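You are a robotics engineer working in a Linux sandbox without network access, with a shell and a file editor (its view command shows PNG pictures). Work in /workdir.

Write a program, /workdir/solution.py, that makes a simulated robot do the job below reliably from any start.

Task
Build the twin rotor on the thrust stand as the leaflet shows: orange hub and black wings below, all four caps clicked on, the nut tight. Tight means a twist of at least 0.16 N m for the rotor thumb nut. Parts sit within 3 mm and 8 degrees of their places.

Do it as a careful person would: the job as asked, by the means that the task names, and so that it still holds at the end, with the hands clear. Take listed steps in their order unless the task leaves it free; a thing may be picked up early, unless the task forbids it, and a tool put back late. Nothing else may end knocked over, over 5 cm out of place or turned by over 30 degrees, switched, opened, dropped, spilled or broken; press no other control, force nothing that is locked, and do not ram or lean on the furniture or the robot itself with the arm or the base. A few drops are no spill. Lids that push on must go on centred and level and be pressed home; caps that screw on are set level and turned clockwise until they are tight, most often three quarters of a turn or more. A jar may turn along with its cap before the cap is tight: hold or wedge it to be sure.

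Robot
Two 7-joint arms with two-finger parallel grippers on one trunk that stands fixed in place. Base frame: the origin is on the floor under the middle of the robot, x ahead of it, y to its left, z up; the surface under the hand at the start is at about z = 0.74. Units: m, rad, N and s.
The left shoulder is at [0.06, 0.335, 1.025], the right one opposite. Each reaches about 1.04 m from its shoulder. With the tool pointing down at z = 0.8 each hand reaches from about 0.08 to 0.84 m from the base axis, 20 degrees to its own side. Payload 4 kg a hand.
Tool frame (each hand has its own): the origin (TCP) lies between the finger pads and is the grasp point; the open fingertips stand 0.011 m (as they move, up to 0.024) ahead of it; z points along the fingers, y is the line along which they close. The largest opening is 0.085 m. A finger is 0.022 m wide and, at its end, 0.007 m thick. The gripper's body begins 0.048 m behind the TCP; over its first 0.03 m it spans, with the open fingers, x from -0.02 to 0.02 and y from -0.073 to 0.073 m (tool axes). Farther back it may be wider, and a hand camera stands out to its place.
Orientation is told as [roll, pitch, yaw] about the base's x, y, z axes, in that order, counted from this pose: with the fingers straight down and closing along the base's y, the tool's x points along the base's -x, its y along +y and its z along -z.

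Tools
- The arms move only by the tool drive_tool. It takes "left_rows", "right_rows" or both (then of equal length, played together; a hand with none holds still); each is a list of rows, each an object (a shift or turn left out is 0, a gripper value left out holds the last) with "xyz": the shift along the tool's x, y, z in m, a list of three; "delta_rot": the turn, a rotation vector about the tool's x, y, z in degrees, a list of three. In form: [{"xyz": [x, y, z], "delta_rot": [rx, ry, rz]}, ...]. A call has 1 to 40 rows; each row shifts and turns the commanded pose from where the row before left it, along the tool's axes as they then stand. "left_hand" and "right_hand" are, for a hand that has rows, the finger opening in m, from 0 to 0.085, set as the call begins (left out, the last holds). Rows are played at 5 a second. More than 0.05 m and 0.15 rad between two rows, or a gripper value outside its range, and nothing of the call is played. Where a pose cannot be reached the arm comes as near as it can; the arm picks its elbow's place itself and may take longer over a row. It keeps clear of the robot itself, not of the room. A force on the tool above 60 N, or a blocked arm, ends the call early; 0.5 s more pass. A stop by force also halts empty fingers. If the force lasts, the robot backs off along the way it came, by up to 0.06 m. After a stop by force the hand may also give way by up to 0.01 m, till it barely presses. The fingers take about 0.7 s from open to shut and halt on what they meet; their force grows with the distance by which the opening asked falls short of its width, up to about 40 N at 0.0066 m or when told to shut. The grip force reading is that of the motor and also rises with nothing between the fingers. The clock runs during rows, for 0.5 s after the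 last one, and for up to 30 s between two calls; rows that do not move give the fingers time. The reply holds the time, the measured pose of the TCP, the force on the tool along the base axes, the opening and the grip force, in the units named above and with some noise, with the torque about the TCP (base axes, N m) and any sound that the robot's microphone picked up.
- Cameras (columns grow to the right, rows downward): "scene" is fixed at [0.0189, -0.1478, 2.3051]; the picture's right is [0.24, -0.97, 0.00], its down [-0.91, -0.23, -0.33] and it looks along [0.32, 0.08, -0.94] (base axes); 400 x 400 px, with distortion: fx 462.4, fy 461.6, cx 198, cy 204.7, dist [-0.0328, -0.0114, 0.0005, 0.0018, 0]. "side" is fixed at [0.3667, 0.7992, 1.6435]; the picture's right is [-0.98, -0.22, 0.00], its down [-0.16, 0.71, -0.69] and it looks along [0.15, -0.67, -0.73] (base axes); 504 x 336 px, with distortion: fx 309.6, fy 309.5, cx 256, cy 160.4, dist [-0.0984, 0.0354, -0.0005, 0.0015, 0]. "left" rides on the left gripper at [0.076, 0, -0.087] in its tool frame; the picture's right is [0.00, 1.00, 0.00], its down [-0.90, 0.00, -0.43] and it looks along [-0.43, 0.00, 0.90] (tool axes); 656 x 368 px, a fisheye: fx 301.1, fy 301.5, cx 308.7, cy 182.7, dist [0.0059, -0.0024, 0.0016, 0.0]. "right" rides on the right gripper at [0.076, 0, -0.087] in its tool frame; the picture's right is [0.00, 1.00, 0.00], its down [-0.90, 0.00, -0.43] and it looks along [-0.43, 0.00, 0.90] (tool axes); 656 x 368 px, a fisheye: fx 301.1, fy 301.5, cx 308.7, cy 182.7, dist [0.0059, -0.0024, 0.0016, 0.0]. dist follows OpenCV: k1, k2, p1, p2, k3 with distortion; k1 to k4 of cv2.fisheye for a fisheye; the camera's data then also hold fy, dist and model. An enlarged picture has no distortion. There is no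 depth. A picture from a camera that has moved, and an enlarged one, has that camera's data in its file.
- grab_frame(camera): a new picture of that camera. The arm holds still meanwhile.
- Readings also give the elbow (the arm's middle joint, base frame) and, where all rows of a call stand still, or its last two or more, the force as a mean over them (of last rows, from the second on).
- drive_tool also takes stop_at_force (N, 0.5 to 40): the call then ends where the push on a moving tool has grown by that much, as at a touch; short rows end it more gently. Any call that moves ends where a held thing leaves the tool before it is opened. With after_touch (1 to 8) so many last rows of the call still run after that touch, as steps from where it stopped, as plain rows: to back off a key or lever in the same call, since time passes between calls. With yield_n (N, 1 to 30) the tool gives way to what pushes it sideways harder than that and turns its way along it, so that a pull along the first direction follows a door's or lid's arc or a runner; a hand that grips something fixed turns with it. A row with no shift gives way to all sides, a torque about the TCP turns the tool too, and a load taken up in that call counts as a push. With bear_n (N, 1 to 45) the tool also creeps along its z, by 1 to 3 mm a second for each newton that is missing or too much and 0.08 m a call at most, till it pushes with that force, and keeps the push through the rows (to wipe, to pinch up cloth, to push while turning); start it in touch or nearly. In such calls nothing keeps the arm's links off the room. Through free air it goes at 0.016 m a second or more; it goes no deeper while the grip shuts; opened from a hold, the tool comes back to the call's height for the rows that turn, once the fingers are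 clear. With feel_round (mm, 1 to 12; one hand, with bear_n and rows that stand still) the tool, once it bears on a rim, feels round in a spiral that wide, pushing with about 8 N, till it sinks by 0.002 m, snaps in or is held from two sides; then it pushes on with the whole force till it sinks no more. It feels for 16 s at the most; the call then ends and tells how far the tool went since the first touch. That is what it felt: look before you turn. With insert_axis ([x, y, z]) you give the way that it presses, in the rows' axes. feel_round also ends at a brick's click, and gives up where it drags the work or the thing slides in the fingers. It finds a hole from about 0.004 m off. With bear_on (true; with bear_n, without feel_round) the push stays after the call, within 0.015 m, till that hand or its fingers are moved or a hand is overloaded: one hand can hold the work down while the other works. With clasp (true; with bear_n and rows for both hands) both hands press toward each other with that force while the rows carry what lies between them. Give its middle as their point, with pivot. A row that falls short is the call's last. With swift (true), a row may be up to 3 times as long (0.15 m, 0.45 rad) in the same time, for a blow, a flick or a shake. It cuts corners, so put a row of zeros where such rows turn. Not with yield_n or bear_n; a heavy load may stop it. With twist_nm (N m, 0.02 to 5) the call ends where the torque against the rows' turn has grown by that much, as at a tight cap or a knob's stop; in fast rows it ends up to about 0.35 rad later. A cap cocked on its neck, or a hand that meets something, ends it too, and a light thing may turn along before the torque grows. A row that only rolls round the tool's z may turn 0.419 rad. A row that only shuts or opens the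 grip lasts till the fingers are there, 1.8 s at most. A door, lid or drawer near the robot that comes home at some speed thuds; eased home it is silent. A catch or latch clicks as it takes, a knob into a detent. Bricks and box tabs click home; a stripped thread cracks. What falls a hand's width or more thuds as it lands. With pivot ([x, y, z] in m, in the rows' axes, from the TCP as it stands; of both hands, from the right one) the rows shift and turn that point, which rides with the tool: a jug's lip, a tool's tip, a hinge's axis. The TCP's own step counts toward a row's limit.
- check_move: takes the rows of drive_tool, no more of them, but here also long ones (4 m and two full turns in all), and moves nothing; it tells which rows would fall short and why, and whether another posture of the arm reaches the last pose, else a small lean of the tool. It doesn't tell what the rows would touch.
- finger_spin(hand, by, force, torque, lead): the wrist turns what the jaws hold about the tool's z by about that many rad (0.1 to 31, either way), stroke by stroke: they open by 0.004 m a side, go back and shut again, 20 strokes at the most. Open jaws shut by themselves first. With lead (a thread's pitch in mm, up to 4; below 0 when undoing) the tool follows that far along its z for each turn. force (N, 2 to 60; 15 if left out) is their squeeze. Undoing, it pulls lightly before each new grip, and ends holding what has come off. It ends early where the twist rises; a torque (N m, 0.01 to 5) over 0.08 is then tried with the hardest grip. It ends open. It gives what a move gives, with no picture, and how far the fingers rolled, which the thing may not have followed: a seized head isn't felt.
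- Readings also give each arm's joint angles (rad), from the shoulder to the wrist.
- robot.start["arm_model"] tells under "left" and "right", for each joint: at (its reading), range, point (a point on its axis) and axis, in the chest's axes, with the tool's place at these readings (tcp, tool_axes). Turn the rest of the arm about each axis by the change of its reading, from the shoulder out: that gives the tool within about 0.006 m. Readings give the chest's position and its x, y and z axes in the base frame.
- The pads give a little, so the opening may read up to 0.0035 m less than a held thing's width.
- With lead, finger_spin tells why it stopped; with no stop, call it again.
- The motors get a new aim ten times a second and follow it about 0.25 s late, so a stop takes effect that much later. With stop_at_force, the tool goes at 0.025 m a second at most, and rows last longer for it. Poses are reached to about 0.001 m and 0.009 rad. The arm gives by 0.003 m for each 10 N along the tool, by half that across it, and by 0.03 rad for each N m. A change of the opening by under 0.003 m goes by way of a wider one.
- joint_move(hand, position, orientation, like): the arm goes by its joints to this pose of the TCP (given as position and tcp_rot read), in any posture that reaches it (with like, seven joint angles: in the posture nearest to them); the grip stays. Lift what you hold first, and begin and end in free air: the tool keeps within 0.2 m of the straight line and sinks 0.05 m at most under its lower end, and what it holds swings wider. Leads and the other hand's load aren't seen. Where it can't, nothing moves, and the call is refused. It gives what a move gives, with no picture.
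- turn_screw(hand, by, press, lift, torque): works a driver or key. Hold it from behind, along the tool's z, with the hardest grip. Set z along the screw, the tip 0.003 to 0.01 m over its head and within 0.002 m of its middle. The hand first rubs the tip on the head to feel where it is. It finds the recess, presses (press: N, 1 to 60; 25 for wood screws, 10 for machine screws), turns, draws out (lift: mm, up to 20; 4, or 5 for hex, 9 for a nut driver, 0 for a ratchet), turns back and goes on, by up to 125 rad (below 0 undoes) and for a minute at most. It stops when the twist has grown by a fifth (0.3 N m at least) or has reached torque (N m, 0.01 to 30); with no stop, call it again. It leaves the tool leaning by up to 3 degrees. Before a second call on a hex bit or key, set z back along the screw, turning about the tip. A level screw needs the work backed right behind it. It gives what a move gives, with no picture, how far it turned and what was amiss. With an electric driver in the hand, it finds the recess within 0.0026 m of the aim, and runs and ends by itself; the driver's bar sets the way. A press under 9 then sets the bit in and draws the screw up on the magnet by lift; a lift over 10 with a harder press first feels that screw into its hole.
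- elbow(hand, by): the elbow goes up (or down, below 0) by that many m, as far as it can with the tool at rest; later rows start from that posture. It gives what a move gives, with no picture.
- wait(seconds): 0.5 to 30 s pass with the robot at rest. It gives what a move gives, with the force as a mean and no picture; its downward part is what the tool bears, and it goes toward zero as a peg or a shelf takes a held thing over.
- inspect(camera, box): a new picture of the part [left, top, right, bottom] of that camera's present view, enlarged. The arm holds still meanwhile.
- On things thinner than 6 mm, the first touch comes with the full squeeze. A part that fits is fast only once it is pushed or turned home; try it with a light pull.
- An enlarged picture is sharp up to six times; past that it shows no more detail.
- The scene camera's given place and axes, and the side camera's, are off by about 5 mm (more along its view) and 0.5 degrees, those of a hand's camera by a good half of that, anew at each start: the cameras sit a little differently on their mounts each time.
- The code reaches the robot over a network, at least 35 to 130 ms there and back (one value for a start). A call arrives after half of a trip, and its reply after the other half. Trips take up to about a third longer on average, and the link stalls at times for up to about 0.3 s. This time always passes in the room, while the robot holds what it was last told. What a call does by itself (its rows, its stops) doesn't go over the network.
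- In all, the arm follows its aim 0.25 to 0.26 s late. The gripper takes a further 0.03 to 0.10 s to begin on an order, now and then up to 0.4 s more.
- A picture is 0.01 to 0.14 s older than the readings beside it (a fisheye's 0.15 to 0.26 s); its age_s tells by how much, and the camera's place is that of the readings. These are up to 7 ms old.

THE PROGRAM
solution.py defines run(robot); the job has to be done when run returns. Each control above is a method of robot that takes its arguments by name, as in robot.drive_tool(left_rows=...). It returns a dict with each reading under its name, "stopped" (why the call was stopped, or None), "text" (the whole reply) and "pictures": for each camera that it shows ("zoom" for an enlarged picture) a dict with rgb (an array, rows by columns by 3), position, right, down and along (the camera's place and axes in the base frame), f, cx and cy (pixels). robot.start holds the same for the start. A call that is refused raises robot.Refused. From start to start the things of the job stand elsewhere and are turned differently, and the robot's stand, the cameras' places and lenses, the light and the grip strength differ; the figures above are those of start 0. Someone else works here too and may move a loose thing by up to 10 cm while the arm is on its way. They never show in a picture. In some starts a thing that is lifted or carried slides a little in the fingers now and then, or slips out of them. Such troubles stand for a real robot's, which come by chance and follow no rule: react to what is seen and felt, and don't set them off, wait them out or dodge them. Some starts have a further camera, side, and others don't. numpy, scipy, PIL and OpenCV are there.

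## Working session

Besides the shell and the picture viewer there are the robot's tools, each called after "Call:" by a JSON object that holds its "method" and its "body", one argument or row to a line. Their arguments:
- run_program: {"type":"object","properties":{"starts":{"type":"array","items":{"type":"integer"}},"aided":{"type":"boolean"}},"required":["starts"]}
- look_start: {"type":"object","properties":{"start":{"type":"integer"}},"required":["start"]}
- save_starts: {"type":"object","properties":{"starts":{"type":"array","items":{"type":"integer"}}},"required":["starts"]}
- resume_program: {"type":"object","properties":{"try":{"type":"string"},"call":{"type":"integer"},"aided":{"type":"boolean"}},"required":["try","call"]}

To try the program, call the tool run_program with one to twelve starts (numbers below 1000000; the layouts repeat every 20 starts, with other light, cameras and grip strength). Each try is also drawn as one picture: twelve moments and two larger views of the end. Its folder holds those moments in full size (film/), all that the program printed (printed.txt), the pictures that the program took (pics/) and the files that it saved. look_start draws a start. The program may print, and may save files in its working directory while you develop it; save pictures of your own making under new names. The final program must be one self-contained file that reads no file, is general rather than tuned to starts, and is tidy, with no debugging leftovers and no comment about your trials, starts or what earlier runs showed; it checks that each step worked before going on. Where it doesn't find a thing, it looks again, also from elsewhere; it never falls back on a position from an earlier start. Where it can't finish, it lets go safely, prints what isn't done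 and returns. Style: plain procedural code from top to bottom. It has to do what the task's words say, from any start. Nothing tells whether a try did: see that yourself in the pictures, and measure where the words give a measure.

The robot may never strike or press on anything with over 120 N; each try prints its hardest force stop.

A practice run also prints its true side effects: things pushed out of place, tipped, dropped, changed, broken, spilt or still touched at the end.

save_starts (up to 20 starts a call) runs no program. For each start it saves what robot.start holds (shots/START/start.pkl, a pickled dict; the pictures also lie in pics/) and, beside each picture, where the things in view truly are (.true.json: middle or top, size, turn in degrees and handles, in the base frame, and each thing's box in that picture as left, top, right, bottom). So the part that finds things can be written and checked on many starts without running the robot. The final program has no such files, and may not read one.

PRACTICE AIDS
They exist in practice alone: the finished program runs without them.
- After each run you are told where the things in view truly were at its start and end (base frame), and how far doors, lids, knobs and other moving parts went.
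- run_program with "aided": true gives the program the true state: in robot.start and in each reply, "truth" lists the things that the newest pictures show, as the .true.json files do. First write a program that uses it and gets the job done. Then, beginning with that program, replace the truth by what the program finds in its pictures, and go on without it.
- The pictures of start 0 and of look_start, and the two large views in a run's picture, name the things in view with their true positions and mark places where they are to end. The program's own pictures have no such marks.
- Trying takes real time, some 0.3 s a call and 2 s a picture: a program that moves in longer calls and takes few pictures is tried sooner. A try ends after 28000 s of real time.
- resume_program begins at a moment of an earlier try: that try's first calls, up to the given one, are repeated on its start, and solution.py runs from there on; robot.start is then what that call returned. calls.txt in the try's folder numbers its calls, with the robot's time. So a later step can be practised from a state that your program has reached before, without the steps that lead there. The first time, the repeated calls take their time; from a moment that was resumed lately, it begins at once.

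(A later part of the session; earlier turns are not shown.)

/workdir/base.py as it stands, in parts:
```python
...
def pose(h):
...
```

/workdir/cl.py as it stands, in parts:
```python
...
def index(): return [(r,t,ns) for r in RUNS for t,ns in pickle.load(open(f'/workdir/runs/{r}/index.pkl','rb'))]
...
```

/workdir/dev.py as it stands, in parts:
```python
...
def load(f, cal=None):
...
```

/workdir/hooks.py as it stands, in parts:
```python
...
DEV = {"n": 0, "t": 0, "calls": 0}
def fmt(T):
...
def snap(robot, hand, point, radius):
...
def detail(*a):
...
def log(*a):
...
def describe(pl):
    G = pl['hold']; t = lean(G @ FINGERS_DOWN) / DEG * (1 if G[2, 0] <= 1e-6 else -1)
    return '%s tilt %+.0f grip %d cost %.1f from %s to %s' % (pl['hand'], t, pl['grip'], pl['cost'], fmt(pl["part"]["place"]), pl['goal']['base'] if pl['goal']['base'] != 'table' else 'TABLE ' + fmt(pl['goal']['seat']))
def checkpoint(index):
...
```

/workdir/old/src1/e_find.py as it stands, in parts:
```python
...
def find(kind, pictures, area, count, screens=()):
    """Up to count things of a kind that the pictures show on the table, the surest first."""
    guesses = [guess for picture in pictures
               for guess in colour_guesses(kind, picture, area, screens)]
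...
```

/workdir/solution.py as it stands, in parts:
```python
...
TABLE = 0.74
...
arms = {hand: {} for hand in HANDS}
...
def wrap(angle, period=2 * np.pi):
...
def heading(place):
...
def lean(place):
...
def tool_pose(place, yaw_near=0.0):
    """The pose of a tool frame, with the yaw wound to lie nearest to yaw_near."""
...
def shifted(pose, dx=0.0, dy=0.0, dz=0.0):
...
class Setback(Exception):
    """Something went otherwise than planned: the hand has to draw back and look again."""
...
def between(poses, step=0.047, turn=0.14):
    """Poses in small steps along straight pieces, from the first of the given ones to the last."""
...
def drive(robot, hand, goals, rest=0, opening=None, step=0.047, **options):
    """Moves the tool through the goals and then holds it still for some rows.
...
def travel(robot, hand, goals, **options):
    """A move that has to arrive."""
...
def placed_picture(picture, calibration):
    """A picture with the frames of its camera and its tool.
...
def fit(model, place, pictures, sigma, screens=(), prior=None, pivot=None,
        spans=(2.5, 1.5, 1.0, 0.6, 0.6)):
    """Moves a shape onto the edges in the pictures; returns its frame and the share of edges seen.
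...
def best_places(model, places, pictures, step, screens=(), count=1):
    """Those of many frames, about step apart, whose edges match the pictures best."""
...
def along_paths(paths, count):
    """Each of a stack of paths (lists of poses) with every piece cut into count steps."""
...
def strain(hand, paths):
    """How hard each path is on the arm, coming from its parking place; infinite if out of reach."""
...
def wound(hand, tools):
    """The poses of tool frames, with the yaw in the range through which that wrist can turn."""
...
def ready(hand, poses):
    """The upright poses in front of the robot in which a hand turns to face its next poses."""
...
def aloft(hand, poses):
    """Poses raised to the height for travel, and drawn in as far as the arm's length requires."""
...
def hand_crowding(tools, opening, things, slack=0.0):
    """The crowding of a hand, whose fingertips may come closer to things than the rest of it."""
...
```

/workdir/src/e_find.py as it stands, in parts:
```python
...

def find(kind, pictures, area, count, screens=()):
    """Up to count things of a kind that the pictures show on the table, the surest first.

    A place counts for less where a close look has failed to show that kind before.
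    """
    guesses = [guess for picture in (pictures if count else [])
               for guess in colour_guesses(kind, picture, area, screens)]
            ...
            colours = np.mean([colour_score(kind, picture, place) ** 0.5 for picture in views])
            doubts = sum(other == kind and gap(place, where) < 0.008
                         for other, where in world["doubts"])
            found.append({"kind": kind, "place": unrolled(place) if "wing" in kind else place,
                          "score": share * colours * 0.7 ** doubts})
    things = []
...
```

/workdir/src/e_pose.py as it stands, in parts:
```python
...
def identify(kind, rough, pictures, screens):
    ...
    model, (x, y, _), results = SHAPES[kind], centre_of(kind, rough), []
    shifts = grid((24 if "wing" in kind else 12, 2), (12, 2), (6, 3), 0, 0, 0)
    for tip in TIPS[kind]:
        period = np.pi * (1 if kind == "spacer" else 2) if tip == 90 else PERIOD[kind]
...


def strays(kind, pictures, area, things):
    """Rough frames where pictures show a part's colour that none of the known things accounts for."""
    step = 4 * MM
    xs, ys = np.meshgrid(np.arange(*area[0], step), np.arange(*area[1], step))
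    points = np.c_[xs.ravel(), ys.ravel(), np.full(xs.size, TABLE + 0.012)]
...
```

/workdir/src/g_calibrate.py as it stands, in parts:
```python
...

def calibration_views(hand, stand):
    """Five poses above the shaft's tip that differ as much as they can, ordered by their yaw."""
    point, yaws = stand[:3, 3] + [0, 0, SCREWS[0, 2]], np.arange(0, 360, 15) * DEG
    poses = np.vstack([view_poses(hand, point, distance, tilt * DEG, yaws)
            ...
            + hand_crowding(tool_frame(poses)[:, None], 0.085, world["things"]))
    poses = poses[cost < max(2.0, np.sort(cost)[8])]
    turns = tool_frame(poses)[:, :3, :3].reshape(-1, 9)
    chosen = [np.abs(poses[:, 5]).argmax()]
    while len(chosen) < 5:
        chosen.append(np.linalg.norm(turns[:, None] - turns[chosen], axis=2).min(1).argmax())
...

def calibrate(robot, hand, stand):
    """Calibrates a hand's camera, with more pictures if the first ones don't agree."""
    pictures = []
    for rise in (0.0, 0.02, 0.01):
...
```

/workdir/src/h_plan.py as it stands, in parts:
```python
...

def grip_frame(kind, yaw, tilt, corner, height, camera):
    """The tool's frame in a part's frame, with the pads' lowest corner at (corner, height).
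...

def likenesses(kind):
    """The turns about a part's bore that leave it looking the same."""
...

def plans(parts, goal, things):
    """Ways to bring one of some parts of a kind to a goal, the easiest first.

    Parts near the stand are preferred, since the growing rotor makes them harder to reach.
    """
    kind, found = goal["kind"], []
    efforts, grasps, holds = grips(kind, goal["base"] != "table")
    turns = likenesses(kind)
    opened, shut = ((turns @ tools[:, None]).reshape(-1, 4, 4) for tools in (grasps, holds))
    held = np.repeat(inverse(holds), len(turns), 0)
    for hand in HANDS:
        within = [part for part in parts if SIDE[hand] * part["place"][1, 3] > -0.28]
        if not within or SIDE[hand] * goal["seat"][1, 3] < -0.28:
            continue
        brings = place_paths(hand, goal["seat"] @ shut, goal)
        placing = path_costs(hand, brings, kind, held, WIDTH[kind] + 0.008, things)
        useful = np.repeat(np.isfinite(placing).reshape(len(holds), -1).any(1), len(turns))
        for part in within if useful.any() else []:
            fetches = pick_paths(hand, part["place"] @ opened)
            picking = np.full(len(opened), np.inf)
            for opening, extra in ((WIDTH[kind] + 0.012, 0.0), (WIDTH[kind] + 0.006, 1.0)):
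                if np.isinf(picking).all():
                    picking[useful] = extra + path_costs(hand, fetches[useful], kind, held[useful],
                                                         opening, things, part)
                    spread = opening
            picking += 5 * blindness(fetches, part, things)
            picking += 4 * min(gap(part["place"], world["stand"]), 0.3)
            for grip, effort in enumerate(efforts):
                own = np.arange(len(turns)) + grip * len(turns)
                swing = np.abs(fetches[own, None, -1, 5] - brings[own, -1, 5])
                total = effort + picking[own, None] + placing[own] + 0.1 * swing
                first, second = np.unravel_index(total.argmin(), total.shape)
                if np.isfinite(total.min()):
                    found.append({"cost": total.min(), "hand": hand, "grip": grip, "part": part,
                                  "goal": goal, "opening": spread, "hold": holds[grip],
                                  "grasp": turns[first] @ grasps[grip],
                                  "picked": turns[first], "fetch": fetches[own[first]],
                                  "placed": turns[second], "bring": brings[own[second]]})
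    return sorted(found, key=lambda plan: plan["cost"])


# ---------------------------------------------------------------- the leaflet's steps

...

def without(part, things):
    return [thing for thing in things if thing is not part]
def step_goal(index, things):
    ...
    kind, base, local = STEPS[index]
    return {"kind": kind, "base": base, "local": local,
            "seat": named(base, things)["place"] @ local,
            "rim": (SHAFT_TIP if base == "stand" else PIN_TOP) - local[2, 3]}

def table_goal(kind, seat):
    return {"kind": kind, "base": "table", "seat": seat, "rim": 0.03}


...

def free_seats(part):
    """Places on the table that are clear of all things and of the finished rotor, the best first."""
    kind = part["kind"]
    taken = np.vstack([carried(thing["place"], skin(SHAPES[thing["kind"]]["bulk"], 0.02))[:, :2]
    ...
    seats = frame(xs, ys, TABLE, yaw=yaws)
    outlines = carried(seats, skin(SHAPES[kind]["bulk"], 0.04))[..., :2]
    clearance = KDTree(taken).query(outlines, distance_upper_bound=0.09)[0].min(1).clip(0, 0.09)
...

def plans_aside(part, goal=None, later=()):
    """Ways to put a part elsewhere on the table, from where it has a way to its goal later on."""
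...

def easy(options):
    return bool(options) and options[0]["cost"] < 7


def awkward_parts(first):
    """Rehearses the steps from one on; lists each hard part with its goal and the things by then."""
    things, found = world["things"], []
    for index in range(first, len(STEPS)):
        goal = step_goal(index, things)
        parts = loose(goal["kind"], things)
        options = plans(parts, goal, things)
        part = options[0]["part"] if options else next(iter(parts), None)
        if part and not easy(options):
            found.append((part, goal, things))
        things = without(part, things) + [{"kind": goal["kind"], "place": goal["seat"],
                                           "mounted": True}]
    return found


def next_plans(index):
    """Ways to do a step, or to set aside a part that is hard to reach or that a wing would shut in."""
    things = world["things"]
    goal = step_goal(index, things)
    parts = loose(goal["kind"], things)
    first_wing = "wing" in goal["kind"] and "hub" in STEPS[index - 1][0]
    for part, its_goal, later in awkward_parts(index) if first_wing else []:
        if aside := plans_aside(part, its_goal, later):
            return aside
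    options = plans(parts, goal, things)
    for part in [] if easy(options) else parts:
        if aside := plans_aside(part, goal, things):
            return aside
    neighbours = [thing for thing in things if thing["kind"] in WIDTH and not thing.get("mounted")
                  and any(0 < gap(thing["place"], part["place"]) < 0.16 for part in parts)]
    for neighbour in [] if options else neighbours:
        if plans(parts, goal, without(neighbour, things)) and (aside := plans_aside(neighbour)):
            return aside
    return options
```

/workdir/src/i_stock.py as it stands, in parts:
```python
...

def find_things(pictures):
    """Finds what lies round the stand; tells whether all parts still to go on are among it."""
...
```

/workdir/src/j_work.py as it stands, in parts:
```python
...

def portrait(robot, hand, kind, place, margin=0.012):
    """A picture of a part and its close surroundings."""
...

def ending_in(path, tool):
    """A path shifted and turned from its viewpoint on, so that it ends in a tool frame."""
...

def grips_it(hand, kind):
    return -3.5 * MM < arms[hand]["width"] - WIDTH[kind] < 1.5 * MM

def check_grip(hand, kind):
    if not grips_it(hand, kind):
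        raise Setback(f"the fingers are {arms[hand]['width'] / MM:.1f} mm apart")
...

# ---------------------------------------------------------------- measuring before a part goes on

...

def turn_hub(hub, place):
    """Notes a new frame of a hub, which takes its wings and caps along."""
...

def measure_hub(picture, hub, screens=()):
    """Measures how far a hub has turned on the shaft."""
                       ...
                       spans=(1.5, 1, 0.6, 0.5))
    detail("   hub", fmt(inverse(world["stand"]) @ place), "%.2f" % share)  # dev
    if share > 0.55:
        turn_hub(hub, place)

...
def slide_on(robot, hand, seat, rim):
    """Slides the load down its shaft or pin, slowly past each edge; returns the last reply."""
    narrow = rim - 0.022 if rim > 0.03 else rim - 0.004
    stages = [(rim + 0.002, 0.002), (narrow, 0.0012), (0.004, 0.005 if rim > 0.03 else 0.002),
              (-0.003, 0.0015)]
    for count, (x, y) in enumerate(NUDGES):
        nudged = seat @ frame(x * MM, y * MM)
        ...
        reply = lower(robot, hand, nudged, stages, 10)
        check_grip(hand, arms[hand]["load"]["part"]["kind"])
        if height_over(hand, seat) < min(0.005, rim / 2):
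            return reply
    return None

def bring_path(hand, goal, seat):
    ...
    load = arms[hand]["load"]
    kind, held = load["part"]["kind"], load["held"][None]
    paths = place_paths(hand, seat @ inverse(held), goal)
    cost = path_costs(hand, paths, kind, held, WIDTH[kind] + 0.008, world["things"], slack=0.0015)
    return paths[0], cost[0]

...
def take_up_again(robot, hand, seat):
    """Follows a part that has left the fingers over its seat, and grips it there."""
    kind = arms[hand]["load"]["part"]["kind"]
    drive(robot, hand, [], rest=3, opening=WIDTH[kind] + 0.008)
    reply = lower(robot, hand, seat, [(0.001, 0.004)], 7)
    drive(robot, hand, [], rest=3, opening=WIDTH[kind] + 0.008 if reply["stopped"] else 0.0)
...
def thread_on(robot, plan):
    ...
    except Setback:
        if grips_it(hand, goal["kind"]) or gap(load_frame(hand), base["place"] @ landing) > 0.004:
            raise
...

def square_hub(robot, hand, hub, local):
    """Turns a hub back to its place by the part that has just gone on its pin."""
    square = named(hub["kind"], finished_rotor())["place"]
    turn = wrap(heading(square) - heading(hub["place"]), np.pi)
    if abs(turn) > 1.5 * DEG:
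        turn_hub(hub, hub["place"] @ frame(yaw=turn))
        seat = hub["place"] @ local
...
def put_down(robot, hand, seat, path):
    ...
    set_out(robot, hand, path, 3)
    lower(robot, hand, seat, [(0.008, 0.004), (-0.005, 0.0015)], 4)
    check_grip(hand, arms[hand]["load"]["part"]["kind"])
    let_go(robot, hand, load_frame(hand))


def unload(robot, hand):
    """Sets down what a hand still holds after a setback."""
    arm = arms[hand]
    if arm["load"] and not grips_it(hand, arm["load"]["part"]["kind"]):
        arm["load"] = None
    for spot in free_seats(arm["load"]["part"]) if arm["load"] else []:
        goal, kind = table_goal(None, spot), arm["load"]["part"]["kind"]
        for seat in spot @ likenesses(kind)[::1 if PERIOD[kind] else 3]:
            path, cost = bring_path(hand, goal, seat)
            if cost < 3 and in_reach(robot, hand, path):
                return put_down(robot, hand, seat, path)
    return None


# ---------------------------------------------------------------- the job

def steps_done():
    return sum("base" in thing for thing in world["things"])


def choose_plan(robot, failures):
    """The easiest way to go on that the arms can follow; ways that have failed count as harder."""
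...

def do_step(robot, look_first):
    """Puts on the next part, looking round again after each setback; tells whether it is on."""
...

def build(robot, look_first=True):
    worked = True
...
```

```bash
cd /workdir && cat > ed.py <<'E'
def sub(f,*pairs):
    f='/workdir/src/'+f
    s=open(f).read()
    for a,b in pairs:
        assert s.count(a)==1,(f,a,s.count(a))
        s=s.replace(a,b)
    open(f,'w').write(s)
def span(f,a,b,new):
    f='/workdir/src/'+f
    s=open(f).read(); i=s.index(a); j=s.index(b,i) if b else len(s)
    open(f,'w').write(s[:i]+new+s[j:])
E
python - <<'E'
from ed import *
sub('e_pose.py',('''    shifts = grid((24 if "wing" in kind else 12, 2), (12, 2), (6, 3), 0, 0, 0)
''','''    reach = np.clip(1.2 * model["corners"][:, 1].max() / MM, 12, 26)
    shifts = grid((reach, 2), (reach, 2), (6, 3), 0, 0, 0)
'''))

# ---------------- calibration: shared choice of views
sub('g_calibrate.py',('''def calibration_views(hand, stand):
    """Five poses above the shaft's tip that differ as much as they can, ordered by their yaw."""
''','''def varied_views(poses, cost, count):
    """Some of the easier poses that differ as much as they can, ordered by their yaw."""
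    poses = poses[cost < max(2.0, np.sort(cost)[8])]
    turns = tool_frame(poses)[:, :3, :3].reshape(-1, 9)
    chosen = [np.abs(poses[:, 5]).argmax()] if len(poses) else []
    while 0 < len(chosen) < count:
        chosen.append(np.linalg.norm(turns[:, None] - turns[chosen], axis=2).min(1).argmax())
    return sorted(poses[chosen], key=lambda pose: -abs(pose[5]))


def calibration_views(hand, stand):
    """Five poses above the shaft's tip that show the stand's screws."""
'''))
span('g_calibrate.py','''    poses = poses[cost < max(2.0, np.sort(cost)[8])]
    turns = tool_frame(poses)[:, :3, :3].reshape(-1, 9)
    chosen = [np.abs(poses[:, 5]).argmax()]
''','\n\ndef calibrate','    return varied_views(poses, cost, 5)\n')

# ---------------- planning
span('h_plan.py','def grip_frame','def likenesses','''def width_of(part):
    """How far apart the fingers are on a part; a hub on its side is held by its two pins."""
    return 66 * MM if "hub" in part["kind"] and tip_of(part) else WIDTH[part["kind"]]


def grip_frame(width, yaw, tilt, corner, height, camera):
    """The tool's frame in a part's frame, with the pads' lowest corner at (corner, height).

    The hand leans toward the x axis, turned by yaw; its camera is on the "low" or "high" side.
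    """
    tip = frame(yaw=yaw) @ frame(corner, 0, height, 0, tilt) @ frame(-11 * MM)
    turn = frame(yaw=np.pi * (camera == "low")) @ FINGERS_DOWN
    return tip @ turn @ frame(z=-tip_reach(width))


def upright_grips(kind, camera, mounting):
    options, width = [], WIDTH[kind]
    if "wing" in kind:
        for cost, outward, roll, corner, height in HUB_GRIPS + TABLE_GRIPS * (not mounting):
            yaw, tips = np.pi * (outward < 0), frame(z=height * MM)
            hold = grip_frame(width, yaw, abs(outward) * DEG, np.cos(yaw) * corner * MM,
                              height * MM, camera)
            options.append((cost, tips @ frame(roll=roll * DEG) @ inverse(tips) @ hold, hold))
        return options
    tilts = [0] if mounting and kind == "nut" else [0, 15, 25, 38, 50]
    for tilt in np.array(tilts[camera == "high":]) * DEG:
        corner = max(4, 11 - 12 * np.sin(tilt)) * MM
        for yaw in np.array([0, 25, -25, 40, -40] if "hub" in kind else [0]) * DEG:
            hold = grip_frame(width, yaw, tilt, corner, GRIP_HEIGHT[kind], camera)
            options.append((1.5 * tilt ** 2 + 0.5 * abs(yaw), hold, hold))
    return options


def tipped_grips(part, camera):
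    """Grips that keep the pads off the face on which a part will lie after a quarter turn back."""
    kind, options = part["kind"], []
    lying = resting(kind, tip_of(part))
    face = carried(lying, SHAPES[kind]["corners"])[:, 0].min()
    for tilt in np.array([0, 55] if "wing" in kind else [0, 30, 38, 45]) * DEG:
        corner = max(5 * MM, face + (15.5 if "hub" in kind else -1) * MM + 22 * MM * np.cos(tilt))
        height = 1.2 * MM
        if "wing" in kind:
            corner, height = lying[0, 3] - (16 if tilt else 8) * MM, 3 * MM
        hold = inverse(lying) @ grip_frame(width_of(part), 0, tilt, corner, height, camera)
        options.append((0.5 * tilt, hold, hold))
    return options


def grips(part, mounting):
    """The ways to hold a part: their costs, and the tool's frames in the part's before and after
    the fingers shut. These differ where the pads roll a wing to lie flat against them."""
    options = []
    for camera in ("low", "high"):
        options += (tipped_grips(part, camera) if tip_of(part)
                    else upright_grips(part["kind"], camera, mounting))
    return tuple(np.array(column) for column in zip(*options))


''')
span('h_plan.py','def plans(parts','# ---------------------------------------------------------------- the leaflet','''def plans(parts, goal, things):
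    """Ways to bring one of some like parts to a goal, the easiest first.

    Parts near the stand are preferred, since the growing rotor makes them harder to reach.
    """
    if not parts:
        return []
    kind, width, found = goal["kind"], width_of(parts[0]), []
    efforts, grasps, holds = grips(parts[0], goal["base"] != "table")
    turns = likenesses(kind)
    landings = turns @ goal["landing"]
    opened = (turns @ grasps[:, None]).reshape(-1, 4, 4)
    shut = (landings @ holds[:, None]).reshape(-1, 4, 4)
    held = np.repeat(inverse(holds), len(turns), 0)
    for hand in HANDS:
        within = [part for part in parts if SIDE[hand] * part["place"][1, 3] > -0.28]
        if not within or SIDE[hand] * goal["seat"][1, 3] < -0.28:
            continue
        brings = place_paths(hand, goal["seat"] @ shut, goal)
        placing = path_costs(hand, brings, kind, held, width + 0.008, things)
        useful = np.repeat(np.isfinite(placing).reshape(len(holds), -1).any(1), len(turns))
        for part in within if useful.any() else []:
            fetches = pick_paths(hand, part["place"] @ opened)
            picking = np.full(len(opened), np.inf)
            for opening, extra in ((width + 0.012, 0.0), (width + 0.006, 1.0)):
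                if np.isinf(picking).all():
                    picking[useful] = extra + path_costs(hand, fetches[useful], kind, held[useful],
                                                         opening, things, part)
                    spread = opening
            picking += 5 * blindness(fetches, part, things)
            picking += 4 * min(gap(part["place"], world["stand"]), 0.3)
            for grip, effort in enumerate(efforts):
                own = np.arange(len(turns)) + grip * len(turns)
                swing = np.abs(fetches[own, None, -1, 5] - brings[own, -1, 5])
                total = effort + picking[own, None] + placing[own] + 0.1 * swing
                first, second = np.unravel_index(total.argmin(), total.shape)
                if np.isfinite(total.min()):
                    found.append({"cost": total.min(), "hand": hand, "grip": grip, "part": part,
                                  "goal": goal, "opening": spread, "hold": holds[grip],
                                  "grasp": turns[first] @ grasps[grip],
                                  "picked": turns[first], "fetch": fetches[own[first]],
                                  "placed": landings[second], "bring": brings[own[second]]})
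    return sorted(found, key=lambda plan: plan["cost"])


''')
sub('h_plan.py',('''def without(part''','''def standing(kind, things):
    return [part for part in loose(kind, things) if not tip_of(part)]


def without(part'''),
('''    return {"kind": kind, "base": base, "local": local,
''','''    return {"kind": kind, "base": base, "local": local, "landing": np.eye(4),
'''),
('''def table_goal(kind, seat):
    return {"kind": kind, "base": "table", "seat": seat, "rim": 0.03}
''','''def table_goal(kind, seat, tip):
    return {"kind": kind, "base": "table", "seat": seat, "rim": 0.03, "tip": tip,
            "landing": resting(kind, tip)}
'''),
('''def free_seats(part):
    """Places on the table that are clear of all things and of the finished rotor, the best first."""
''','''def free_seats(part, tip):
    """Places on the table that are clear of all things and of the finished rotor, best first."""
'''),
('''    outlines = carried(seats, skin(''','''    outlines = carried(seats @ resting(kind, tip), skin('''),
('''        parts = loose(goal["kind"], things)
        options''','''        parts = standing(goal["kind"], things)
        options'''))
span('h_plan.py','def plans_aside','def awkward_parts','''def easy(options):
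    return bool(options) and options[0]["cost"] < 7


def plans_aside(part, tip=0, suits=lambda moved: True):
    """Ways to put a part down elsewhere, tipped by some degrees, at a place that suits."""
    best = []
    for seat in free_seats(part, tip):
        goal = table_goal(part["kind"], seat, tip)
        options = plans([part], goal, world["things"])
        if options and (not best or options[0]["cost"] < best[0]["cost"] - 0.5):
            best = options if suits(dict(part, place=seat @ goal["landing"])) else best
        if easy(best):
            break
    return best


def plans_nearer(part, goal, later):
    """Ways to put a part where it has an easy way to its goal, among the things by then."""
    return plans_aside(part, 0, lambda moved: easy(plans([moved], goal,
                                                         without(part, later) + [moved])))


def plans_righting(part):
    """Ways to turn a tipped part back by a quarter, or to lay it so that this can be done.

    A wing is turned further, till it stands on its tip with the right side up.
    """
    tip = tip_of(part)
    back = 45 if "wing" in part["kind"] else tip - 90
    options = plans_aside(part, back)
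    if easy(options):
        return options
    return plans_aside(part, tip, lambda moved: easy(plans_aside(moved, back))) or options


''')
span('h_plan.py','def next_plans',None,'''def next_plans(index):
    """Ways to do a step, or first to right a tipped part, or to set one aside that is hard to
    reach or that a wing would shut in."""
    things = world["things"]
    goal = step_goal(index, things)
    for part in things:
        if part["kind"] in TIPS and tip_of(part) and (righting := plans_righting(part)):
            return righting
    parts = standing(goal["kind"], things)
    first_wing = "wing" in goal["kind"] and "hub" in STEPS[index - 1][0]
    for part, its_goal, later in awkward_parts(index) if first_wing else []:
        if aside := plans_nearer(part, its_goal, later):
            return aside
    options = plans(parts, goal, things)
    for part in [] if easy(options) else parts:
        if aside := plans_nearer(part, goal, things):
            return aside
    neighbours = [thing for kind in TIPS for thing in standing(kind, things)
                  if any(0 < gap(thing["place"], part["place"]) < 0.16 for part in parts)]
    for neighbour in [] if options else neighbours:
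        if plans(parts, goal, without(neighbour, things)) and (aside := plans_aside(neighbour)):
            return aside
    return options
''')
E
grep -n "WIDTH\[" src/j_work.py
```

```text
18:    return -3.5 * MM < arms[hand]["width"] - WIDTH[kind] < 1.5 * MM
181:    cost = path_costs(hand, paths, kind, held, WIDTH[kind] + 0.008, world["things"], slack=0.0015)
207:    drive(robot, hand, [], rest=3, opening=WIDTH[kind] + 0.008)
209:    drive(robot, hand, [], rest=3, opening=WIDTH[kind] + 0.008 if reply["stopped"] else 0.0)
283:    if arm["width"] < WIDTH[part["kind"]] + 0.004:
284:        drive(robot, hand, [], rest=3, opening=WIDTH[part["kind"]] + 0.008)
```

```bash
cd /workdir && python - <<'E'
from ed import *
span('i_stock.py','def find_things',None,'''def search_area():
    x, y = world["stand"][:2, 3]
    return [(x - 0.3, x + 0.39), (y - 0.65, y + 0.6)]


def steps_done():
    return sum("base" in thing for thing in world["things"])


def still_wanted():
    return [kind for kind, _, _ in STEPS[steps_done():]]


def find_things(pictures):
    """Finds what lies round the stand; tells whether all parts still to go on are among it."""
    area, wanted = search_area(), still_wanted()
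    mounted = [thing for thing in world["things"] if thing.get("mounted")]
    screens = screens_of(mounted, "bulk")
    leaflet = (loose("leaflet", world["things"])
               or find("leaflet", pictures, [(area[0][0] + 0.35, area[0][1]), area[1]], 1, screens))
    screens += screens_of(leaflet)
    things = mounted + loose("wall", world["things"]) + leaflet
    things += find("rest", pictures, area, 2, screens)
    for kind in dict.fromkeys(wanted):
        things += find(kind, pictures, area, wanted.count(kind), screens)
    world["things"] = things
    log("; ".join("%s %.2f %s" % (t["kind"], t["score"], (t["place"][:2, 3] * 1000).round()) for t in things if "score" in t and not t.get("mounted")))  # dev
    corners = [carried(thing["place"], SHAPES[thing["kind"]]["corners"])[:, :2]
               for thing in things if thing["kind"] != "wall" and thing.get("score", 1) > 0.4]
    world.setdefault("table", Delaunay(np.vstack(corners)))
    sure = [thing["kind"] for thing in things
            if not thing.get("mounted") and thing.get("score", 0) > 0.4]
    return bool(leaflet) and all(sure.count(kind) == wanted.count(kind) for kind in wanted)


def portrait(robot, hand, kind, place, margin=0.012):
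    """A picture of a part and its close surroundings."""
    size = np.linalg.norm(np.ptp(SHAPES[kind]["corners"], axis=0))
    return snap(robot, hand, centre_of(kind, place), size / 2 + margin)


def examine(robot, part):
    """Looks at a roughly known part from four sides and notes how it lies, if it is there."""
    kind, rough = part["kind"], part["place"]
    others = world["things"] = without(part, world["things"])
    hand = "left" if centre_of(kind, rough)[1] > 0 else "right"
    poses = np.vstack([view_poses(hand, centre_of(kind, rough), distance, tilt * DEG,
                                  np.arange(0, 360, 20) * DEG)
                       for distance, tilt in ((0.24, 0), (0.24, 20), (0.34, 0))])
    paths = paths_through(hand, poses, poses, poses)[:, :3]
    cost = (strain(hand, paths) + 3 * blindness(paths, part, others) + (poses[:, 2] > TABLE + 0.16)
            + hand_crowding(tool_frame(along_paths(paths, 4)), 0.085, others))
    pictures = []
    for pose in varied_views(poses, cost, 4):
        drive(robot, hand, [aloft(hand, arms[hand]["aim"]), aloft(hand, pose), pose], rest=3,
              opening=0.085)
        pictures.append(portrait(robot, hand, kind, rough, 0.03))
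    park(robot, hand)
    proof, share, place = identify(kind, rough, pictures, screens_near(part))
    log("   examined", kind, fmt(rough), "->", fmt(place), "lean %.0f" % (lean(place) / DEG), "%.0f %.2f" % (proof, share))  # dev
    if proof < 40 or share < 0.6 or overlap(kind, place, loose(kind, others)):
        world["doubts"].append((kind, rough))
        return False
    others.append({"kind": kind, "place": unrolled(place) if "wing" in kind else place})
    return True


def account_for(robot, kind, before, pictures):
    """Examines the parts of a kind that are new in their places, and searches for missing ones."""
    for part in loose(kind, world["things"]):
        same = [old for old in standing(kind, before) if gap(old["place"], part["place"]) < 0.006]
        if not same:
            examine(robot, part)
    wanted = still_wanted().count(kind)
    if len(loose(kind, world["things"])) < wanted:
        spots = [old["place"] for old in loose(kind, before)]
        spots += strays(kind, pictures, search_area(), world["things"])
        spots = [spot for spot in spots if not doubts_about(kind, spot)
                 and not overlap(kind, spot, loose(kind, world["things"]))]
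        for spot in spots[:4]:
            if len(loose(kind, world["things"])) < wanted:
                examine(robot, {"kind": kind, "place": spot})


def hubs_on():
    return [thing for thing in world["things"] if "hub" in thing["kind"] and thing.get("mounted")]


def riders(hub):
    return [thing for thing in world["things"] if thing.get("base") == hub["kind"]]


def apart_from(hub):
    return [thing for thing in without(hub, world["things"]) if thing.get("base") != hub["kind"]]


def about_shaft(turns):
    return world["stand"] @ frame(yaw=turns) @ inverse(world["stand"])


def turn_hub(hub, place):
    """Notes a new frame of a hub, which takes its wings and caps along."""
    change = place @ inverse(hub["place"])
    for thing in [hub] + riders(hub):
        thing["place"] = change @ thing["place"]


def measure_rotor(hub, pictures):
    """Measures how far a hub has swung round on the shaft, by a wing if it has one."""
    handle = (riders(hub) + [hub])[0]
    model = SHAPES[handle["kind"]]
    screens = screens_of(thing for thing in apart_from(hub) if thing.get("mounted"))
    reach, fits = 180 if len(riders(hub)) == 1 else 90, []
    for turn in range(-reach, reach, 30):
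        places = about_shaft((turn + np.linspace(-15, 15, 51)) * DEG) @ handle["place"]
        guess = best_places(model, places, pictures, 2 * MM, screens)[0]
        fits.append(fit(model, guess, pictures, [0.5, 0.5, 1, 1, 1, 2], screens,
                        pivot=hub["place"], spans=(3, 2, 1.5, 1)))
    place, share = max(fits, key=lambda result: result[1])
    log("   rotor", hub["kind"], "was %.1f" % (askew(hub) / DEG), "turned by %.1f" % (wrap(heading(place) - heading(handle["place"])) / DEG), np.round([s for _, s in fits], 2))  # dev
    if share > 0.5:
        turn_hub(hub, hub["place"] @ frame(yaw=heading(place) - heading(handle["place"])))


def take_stock(robot):
    """Finds all things anew, from further viewpoints if the first ones leave some out."""
    before, pictures = world["things"] if "table" in world else None, []
    for viewpoints in VIEWPOINTS:
        pictures += survey(robot, viewpoints)
        if "stand" in world or find_stand(robot, pictures):
            pictures = [placed_picture(shot, arms[shot["hand"]]["calibration"])
                        for shot in pictures]
            for hub in hubs_on():
                measure_rotor(hub, pictures)
            if find_things(pictures):
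                break
    if "stand" not in world:
        raise Setback("the stand isn't to be seen")
    before = before or [thing for thing in world["things"] if thing.get("score", 0) > 0.4]
    for kind in dict.fromkeys(still_wanted()):
        account_for(robot, kind, before, pictures)
''')
sub('e_find.py',('''            doubts = sum(other == kind and gap(place, where) < 0.008
                         for other, where in world["doubts"])
''',''),("0.7 ** doubts}","0.7 ** doubts_about(kind, place)}"),
('''def find(kind''','''def doubts_about(kind, place):
    """How often a close look has failed to show a kind of thing at a place."""
    return sum(other == kind and gap(place, where) < 0.008 for other, where in world["doubts"])


def find(kind'''),('''    """Up to count things of a kind that the pictures show on the table, the surest first.

    A place counts for less where a close look has failed to show that kind before.
    """
''','''    """Up to count things of a kind that the pictures show on the table, the surest first."""
'''))
sub('e_pose.py',('''    step = 4 * MM
    xs, ys''','''    if kind not in STRAY_COLOUR:
        return []
    step = 4 * MM
    xs, ys'''))

span('j_work.py','def portrait','def ending_in','')
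span('j_work.py','def grips_it','# ---------------------------------------------------------------- measuring before','''def grips_it(hand, part):
    return -3.5 * MM < arms[hand]["width"] - width_of(part) < 1.5 * MM


def check_grip(hand):
    if not grips_it(hand, arms[hand]["load"]["part"]):
        raise Setback(f"the fingers are {arms[hand]['width'] / MM:.1f} mm apart")


def look_closely(robot, plan):
    """Goes to the viewpoint of a part and measures where it lies; a wing is seen twice."""
    hand, part, path = plan["hand"], plan["part"], plan["fetch"]
    kind, pictures = part["kind"], []
    if "wing" in kind:
        set_out(robot, hand, path, 2, opening=0.085)
        pictures.append(portrait(robot, hand, kind, part["place"]))
    set_out(robot, hand, path, 3, opening=plan["opening"], first=2 * len(pictures))
    pictures.append(portrait(robot, hand, kind, part["place"]))
    model, screens, fits = SHAPES[kind], screens_near(part), []
    guesses, sigma = [part["place"]], [1, 1, 0.3, 0, 0, 2]
    if not tip_of(part):
        shifts = part["place"] @ grid((8, 2), (8, 2), 0, 0, 0, 0)
        guesses += list(best_places(model, shifts, pictures, 2 * MM, screens))
        sigma = looseness(kind)
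    for guess in guesses:
        place, _ = fit(model, guess, pictures, sigma, screens, spans=(4, 2.5, 1.5, 1, 0.6, 0.6),
                       pivot=frame(*guess[:3, 3], yaw=heading(guess)))
        fits.append(fit(model, place, pictures[-1:], np.zeros(6), screens, spans=(0.6,)))
    place, share = max(fits, key=lambda result: result[1])
    detail("   seen", fmt(place), np.round([s for _, s in fits], 2), "moved", fmt(inverse(part["place"]) @ place))  # dev
    if share < 0.6 or gap(place, part["place"]) > 0.008:
        world["things"] = without(part, world["things"])
        raise Setback("it isn't where it was")
    part["place"] = unrolled(place) if "wing" in kind else place


def pick_up(robot, plan):
    """Picks a part up; the arm's load then tells its frame in the tool's."""
    hand, part = plan["hand"], plan["part"]
    arm = arms[hand]
    look_closely(robot, plan)
    path = ending_in(plan["fetch"], part["place"] @ plan["grasp"])
    keep_way(hand, path)
    world["things"] = without(part, world["things"])
    travel(robot, hand, np.vstack([between(path[2:4], 0.005), between(path[3:], 0.003)]),
           rest=1, stop_at_force=7)
    drive(robot, hand, [], rest=3, opening=0.0)
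    detail("   shut", "%.1f" % (arm["width"] * 1000), arm["force"], DEV["reply"][hand + "_grip_force"], fmt(inverse(tool_frame(path[-1])) @ arm["tool"]))  # dev
    if not grips_it(hand, part):
        drive(robot, hand, [], rest=3, opening=plan["opening"])
        raise Setback("the fingers didn't get it")
    held = inverse(arm["tool"]) @ part["place"] @ plan["picked"]
    if "wing" in part["kind"]:
        held = unrolled(held, np.array([0.0, 1.0, 0.0]))
    held[1, 3] = 0.0
    arm["load"] = {"part": part, "held": held}
    withdraw(robot, hand)
    check_grip(hand)


''')
span('j_work.py','def turn_hub','def measure_hub','')
sub('j_work.py',
('''    detail("   hub", fmt(inverse(world["stand"]) @ place), "%.2f" % share)  # dev
    if share > 0.55:
''','''    detail("   hub", fmt(inverse(world["stand"]) @ place), "%.2f" % share, "%.0f" % evidence(model, place, [picture], screens))  # dev
    if share > 0.55 and evidence(model, place, [picture], screens) > 5:
'''),
('''        check_grip(hand, arms[hand]["load"]["part"]["kind"])
        if height_over(hand, seat) < min(0.005, rim / 2):
            return reply
''','''        check_grip(hand)
        if height_over(hand, seat) < -0.0025 and arms[hand]["force"][2] < 1.5 and not reply["stopped"]:
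            break
        if height_over(hand, seat) < min(0.005, rim / 2):
            return reply
'''),
('''    """Slides the load down its shaft or pin, slowly past each edge; returns the last reply."""
''','''    """Slides the load down its shaft or pin, slowly past each edge; returns the last reply.

    Returns None if the load sticks on the way, or if it meets no seat.
    """
'''),
('''    kind, held = load["part"]["kind"], load["held"][None]
    paths = place_paths(hand, seat @ inverse(held), goal)
    cost = path_costs(hand, paths, kind, held, WIDTH[kind] + 0.008, world["things"], slack=0.0015)
''','''    part, held = load["part"], load["held"][None]
    paths = place_paths(hand, seat @ inverse(held), goal)
    cost = path_costs(hand, paths, part["kind"], held, width_of(part) + 0.008, world["things"],
                      slack=0.0015)
'''),
('''    check_grip(hand, kind)
    if "hub" in goal["base"]:''','''    check_grip(hand)
    if "hub" in goal["base"]:'''),
('''    kind = arms[hand]["load"]["part"]["kind"]
    drive(robot, hand, [], rest=3, opening=WIDTH[kind] + 0.008)
''','''    opening = width_of(arms[hand]["load"]["part"]) + 0.008
    drive(robot, hand, [], rest=3, opening=opening)
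'''),
('''opening=WIDTH[kind] + 0.008 if reply["stopped"] else 0.0)
    check_grip(hand, kind)''','''opening=opening if reply["stopped"] else 0.0)
    check_grip(hand)'''),
('''grips_it(hand, goal["kind"]) or''','''grips_it(hand, plan["part"]) or'''),
('''    square = named(hub["kind"], finished_rotor())["place"]
    turn = wrap(heading(square) - heading(hub["place"]), np.pi)
    if abs(turn) > 1.5 * DEG:
''','''    turn = -askew(hub)
    if 1.5 * DEG < abs(turn) < 15 * DEG:
'''),
('''def square_hub(''','''def askew(hub):
    """By what angle a hub is turned from its place."""
    return wrap(heading(hub["place"]) - heading(named(hub["kind"], finished_rotor())["place"]), np.pi)


def straighten(robot, hub):
    """Swings a rotor back to its place, with the fingers astride a wing; tells whether it could."""
    opening, turn = 0.036, -askew(hub) - np.sign(askew(hub)) * 2 * DEG
    options = [(np.inf, None, None)]
    for wing in riders(hub)[:2]:
        for hand in HANDS:
            for camera in ("low", "high"):
                tools = (about_shaft(np.linspace(0, turn, 5)) @ wing["place"]
                         @ grip_frame(opening, 0, 0, 0.14, -0.004, camera))
                arc = tool_pose(tools, wound(hand, tools[2])[5])
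                above = shifted(arc[0], dz=0.03)
                path = np.vstack([ready(hand, above), aloft(hand, above), above, arc])
                swept = tool_frame(along_paths(path[None], 4))
                cost = strain(hand, path[None]) + hand_crowding(swept, opening, apart_from(hub))
                options.append((cost[0], hand, path))
    cost, hand, path = min(options, key=lambda option: option[0])
    log("   straighten", hub["kind"], "%.1f" % (turn / DEG), hand, "%.1f" % cost)  # dev
    if np.isinf(cost):
        return False
    travel(robot, hand, path[:3], rest=2, opening=opening)
    drive(robot, hand, path[3:], rest=3, step=0.004, stop_at_force=5)
    drive(robot, hand, [shifted(arms[hand]["aim"], dz=0.03)])
    turn_hub(hub, hub["place"] @ frame(yaw=-askew(hub)))
    return True


def square_hub('''),
('''    if arm["width"] < WIDTH[part["kind"]] + 0.004:
        drive(robot, hand, [], rest=3, opening=WIDTH[part["kind"]] + 0.008)
''','''    if arm["width"] < width_of(part) + 0.004:
        drive(robot, hand, [], rest=3, opening=width_of(part) + 0.008)
'''),
('''(-0.005, 0.0015)], 4)
    check_grip(hand, arms[hand]["load"]["part"]["kind"])
''','''(-0.008, 0.0015)], 4)
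    check_grip(hand)
'''))
span('j_work.py','def unload','def choose_plan','''def unload(robot, hand):
    """Sets down what a hand still holds after a setback, the way it lay before."""
    arm = arms[hand]
    if not arm["load"] or not grips_it(hand, arm["load"]["part"]):
        arm["load"] = None
        return
    kind, tip = arm["load"]["part"]["kind"], tip_of(arm["load"]["part"])
    for spot in free_seats(arm["load"]["part"], tip):
        goal = table_goal(kind, spot, tip)
        for seat in spot @ likenesses(kind)[::1 if PERIOD[kind] else 3] @ goal["landing"]:
            path, cost = bring_path(hand, goal, seat)
            if cost < 3 and in_reach(robot, hand, path):
                put_down(robot, hand, seat, path)
                return


# ---------------------------------------------------------------- the job

''')
span('j_work.py','def do_step','def build','''def look_round(robot):
    """Takes stock with the hands clear, and straightens rotors that stand askew."""
    for _ in range(4):
        clear_hands(robot)
        take_stock(robot)
        if not any(abs(askew(hub)) > 4 * DEG and straighten(robot, hub) for hub in hubs_on()):
            return
    clear_hands(robot)


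def carry_out(robot, plan):
    hand, goal, part = plan["hand"], plan["goal"], plan["part"]
    was_tipped = tip_of(part)
    pick_up(robot, plan)
    if goal["base"] == "table":
        put_down(robot, hand, goal["seat"] @ plan["placed"], plan["bring"])
    else:
        put_on(robot, plan)
    park(robot, hand)
    if was_tipped and not examine(robot, part):
        raise Setback("it doesn't lie where it was put")


def do_step(robot, look_first):
    """Puts on the next part, looking round again after each setback; tells whether it is on."""
    index, failures, plan = steps_done(), [], None
    look_first = look_first or STEPS[index][0] == "panel"
    for _ in range(24):
        try:
            plan = None
            if look_first:
                look_round(robot)
            look_first = False
            plan = choose_plan(robot, failures)
            log(plan["goal"]["kind"], describe(plan))  # dev
            carry_out(robot, plan)
        except (Setback, robot.Refused) as setback:
            print(f"{STEPS[index][0]}: {setback}")
            log("   SETBACK", setback)  # dev
            failures.append(plan and (plan["hand"], plan["grip"]))
            look_first = True
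        if steps_done() > index or failures.count(None) > 2:
            break
    return steps_done() > index, look_first


''')
s=open('hooks.py').read()
s=s.replace("""G = pl['hold']; t =""","""G = (resting(pl['part']['kind'], tip_of(pl['part'])) @ pl['hold']); t =""").replace("'TABLE ' + fmt(pl['goal']['seat']))","'TABLE ' + fmt(pl['goal']['seat']) + ' tip %d -> %d' % (tip_of(pl['part']), pl['goal']['tip']))")
open('hooks.py','w').write(s)
E
./mk.sh hooks.py; python -m pyflakes solution.py 2>&1 | head; cat off.py; grep -n "check_grip\|grips_it" src/*.py
```

```text
2219 solution.py
python3.13: No module named pyflakes
exec(open('k.py').read())
W=pickle.load(open('worlds.pkl','rb'))
ims=[]
for s in map(int,sys.argv[1:]):
    use_world(W[s])
    out=[]; t0=time.time()
    for i in range(len(STEPS)):
      for _ in range(6):
        pl=next_plans(i); kind=STEPS[i][0]
        if not pl:
            out.append(kind+':NONE'); g=step_goal(i,world['things']); part=loose(kind,world['things'])[0]
            part.update(place=g['seat'],mounted=True); break
        p=pl[0]; g=p['goal']; k=g['kind']; k=k[:1]+k.split()[-1][:2]
        old=p['part']['place'][:2,3]-world['stand'][:2,3]
        p['part']['place']=g['seat']
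        if g['base']=='table':
            out.append('[ASIDE %s %s %s>%s]'%(k,desc(p),(old*100).round().astype(int),((g['seat'][:2,3]-world['stand'][:2,3])*100).round().astype(int)))
        else:
            out.append(k+':'+desc(p)); p['part']['mounted']=True; break
    print(s,world['stand'][:2,3],'%.0fs'%(time.time()-t0),' '.join(out),flush=True)
src/j_work.py:10:def grips_it(hand, part):
src/j_work.py:14:def check_grip(hand):
src/j_work.py:15:    if not grips_it(hand, arms[hand]["load"]["part"]):
src/j_work.py:58:    if not grips_it(hand, part):
src/j_work.py:67:    check_grip(hand)
src/j_work.py:165:        check_grip(hand)
src/j_work.py:187:    check_grip(hand)
src/j_work.py:208:    check_grip(hand)
src/j_work.py:225:        if grips_it(hand, plan["part"]) or gap(load_frame(hand), base["place"] @ landing) > 0.004:
src/j_work.py:367:    check_grip(hand)
src/j_work.py:374:    if not arm["load"] or not grips_it(hand, arm["load"]["part"]):
```

```bash
cd /workdir; ls; wc -l src/*.py hooks.py; cat mk.sh; ls runs | tail -30
```

```text
__pycache__
ba.py
ba2.py
base.py
calR0.npy
chk.py
cl.py
close.py
cov.py
dbg.py
det.py
dev.py
devutil.py
dims.py
drop.py
ed.py
geo.py
held.py
hooks.py
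k.py
kin.py
lf.py
lf2.py
lf3.py
m.py
mk.sh
mkworlds.py
mont.png
mont.py
mont2.png
o1.txt
off.py
old
pics
prof
rep.py
runs
shots
slidetest.py
solution.py
src
st.py
start0
t.py
t1.py
t2.py
t3.py
tr.py
w.py
w2.py
wingres.pkl
worlds.pkl
    91 src/a_head.py
   164 src/b_shapes.py
   133 src/c_arms.py
   152 src/d_fit.py
   221 src/e_find.py
    96 src/e_pose.py
   213 src/f_reach.py
    88 src/g_calibrate.py
   329 src/h_plan.py
   187 src/i_stock.py
   471 src/j_work.py
    74 hooks.py
  2219 total
#!/bin/bash
cd /workdir
if [ $# -eq 0 ]; then cat src/*.py | grep -v '# dev$' > solution.py; else cat src/*.py "$@" > solution.py; fi
python -m py_compile solution.py && wc -l solution.py
012_start0
012_start1
012_start19
012_start6
013_start0
014_start0
015_start0
015_start1
015_start19
015_start6
016_start10
016_start12
016_start15
016_start16
016_start18
016_start2
016_start3
016_start5
017_start0
017_start4
017_start7
017_start9
018_start4
019_start9
020_start0
021_start7
022_start7
023_start9
024_start4
025_start0
```

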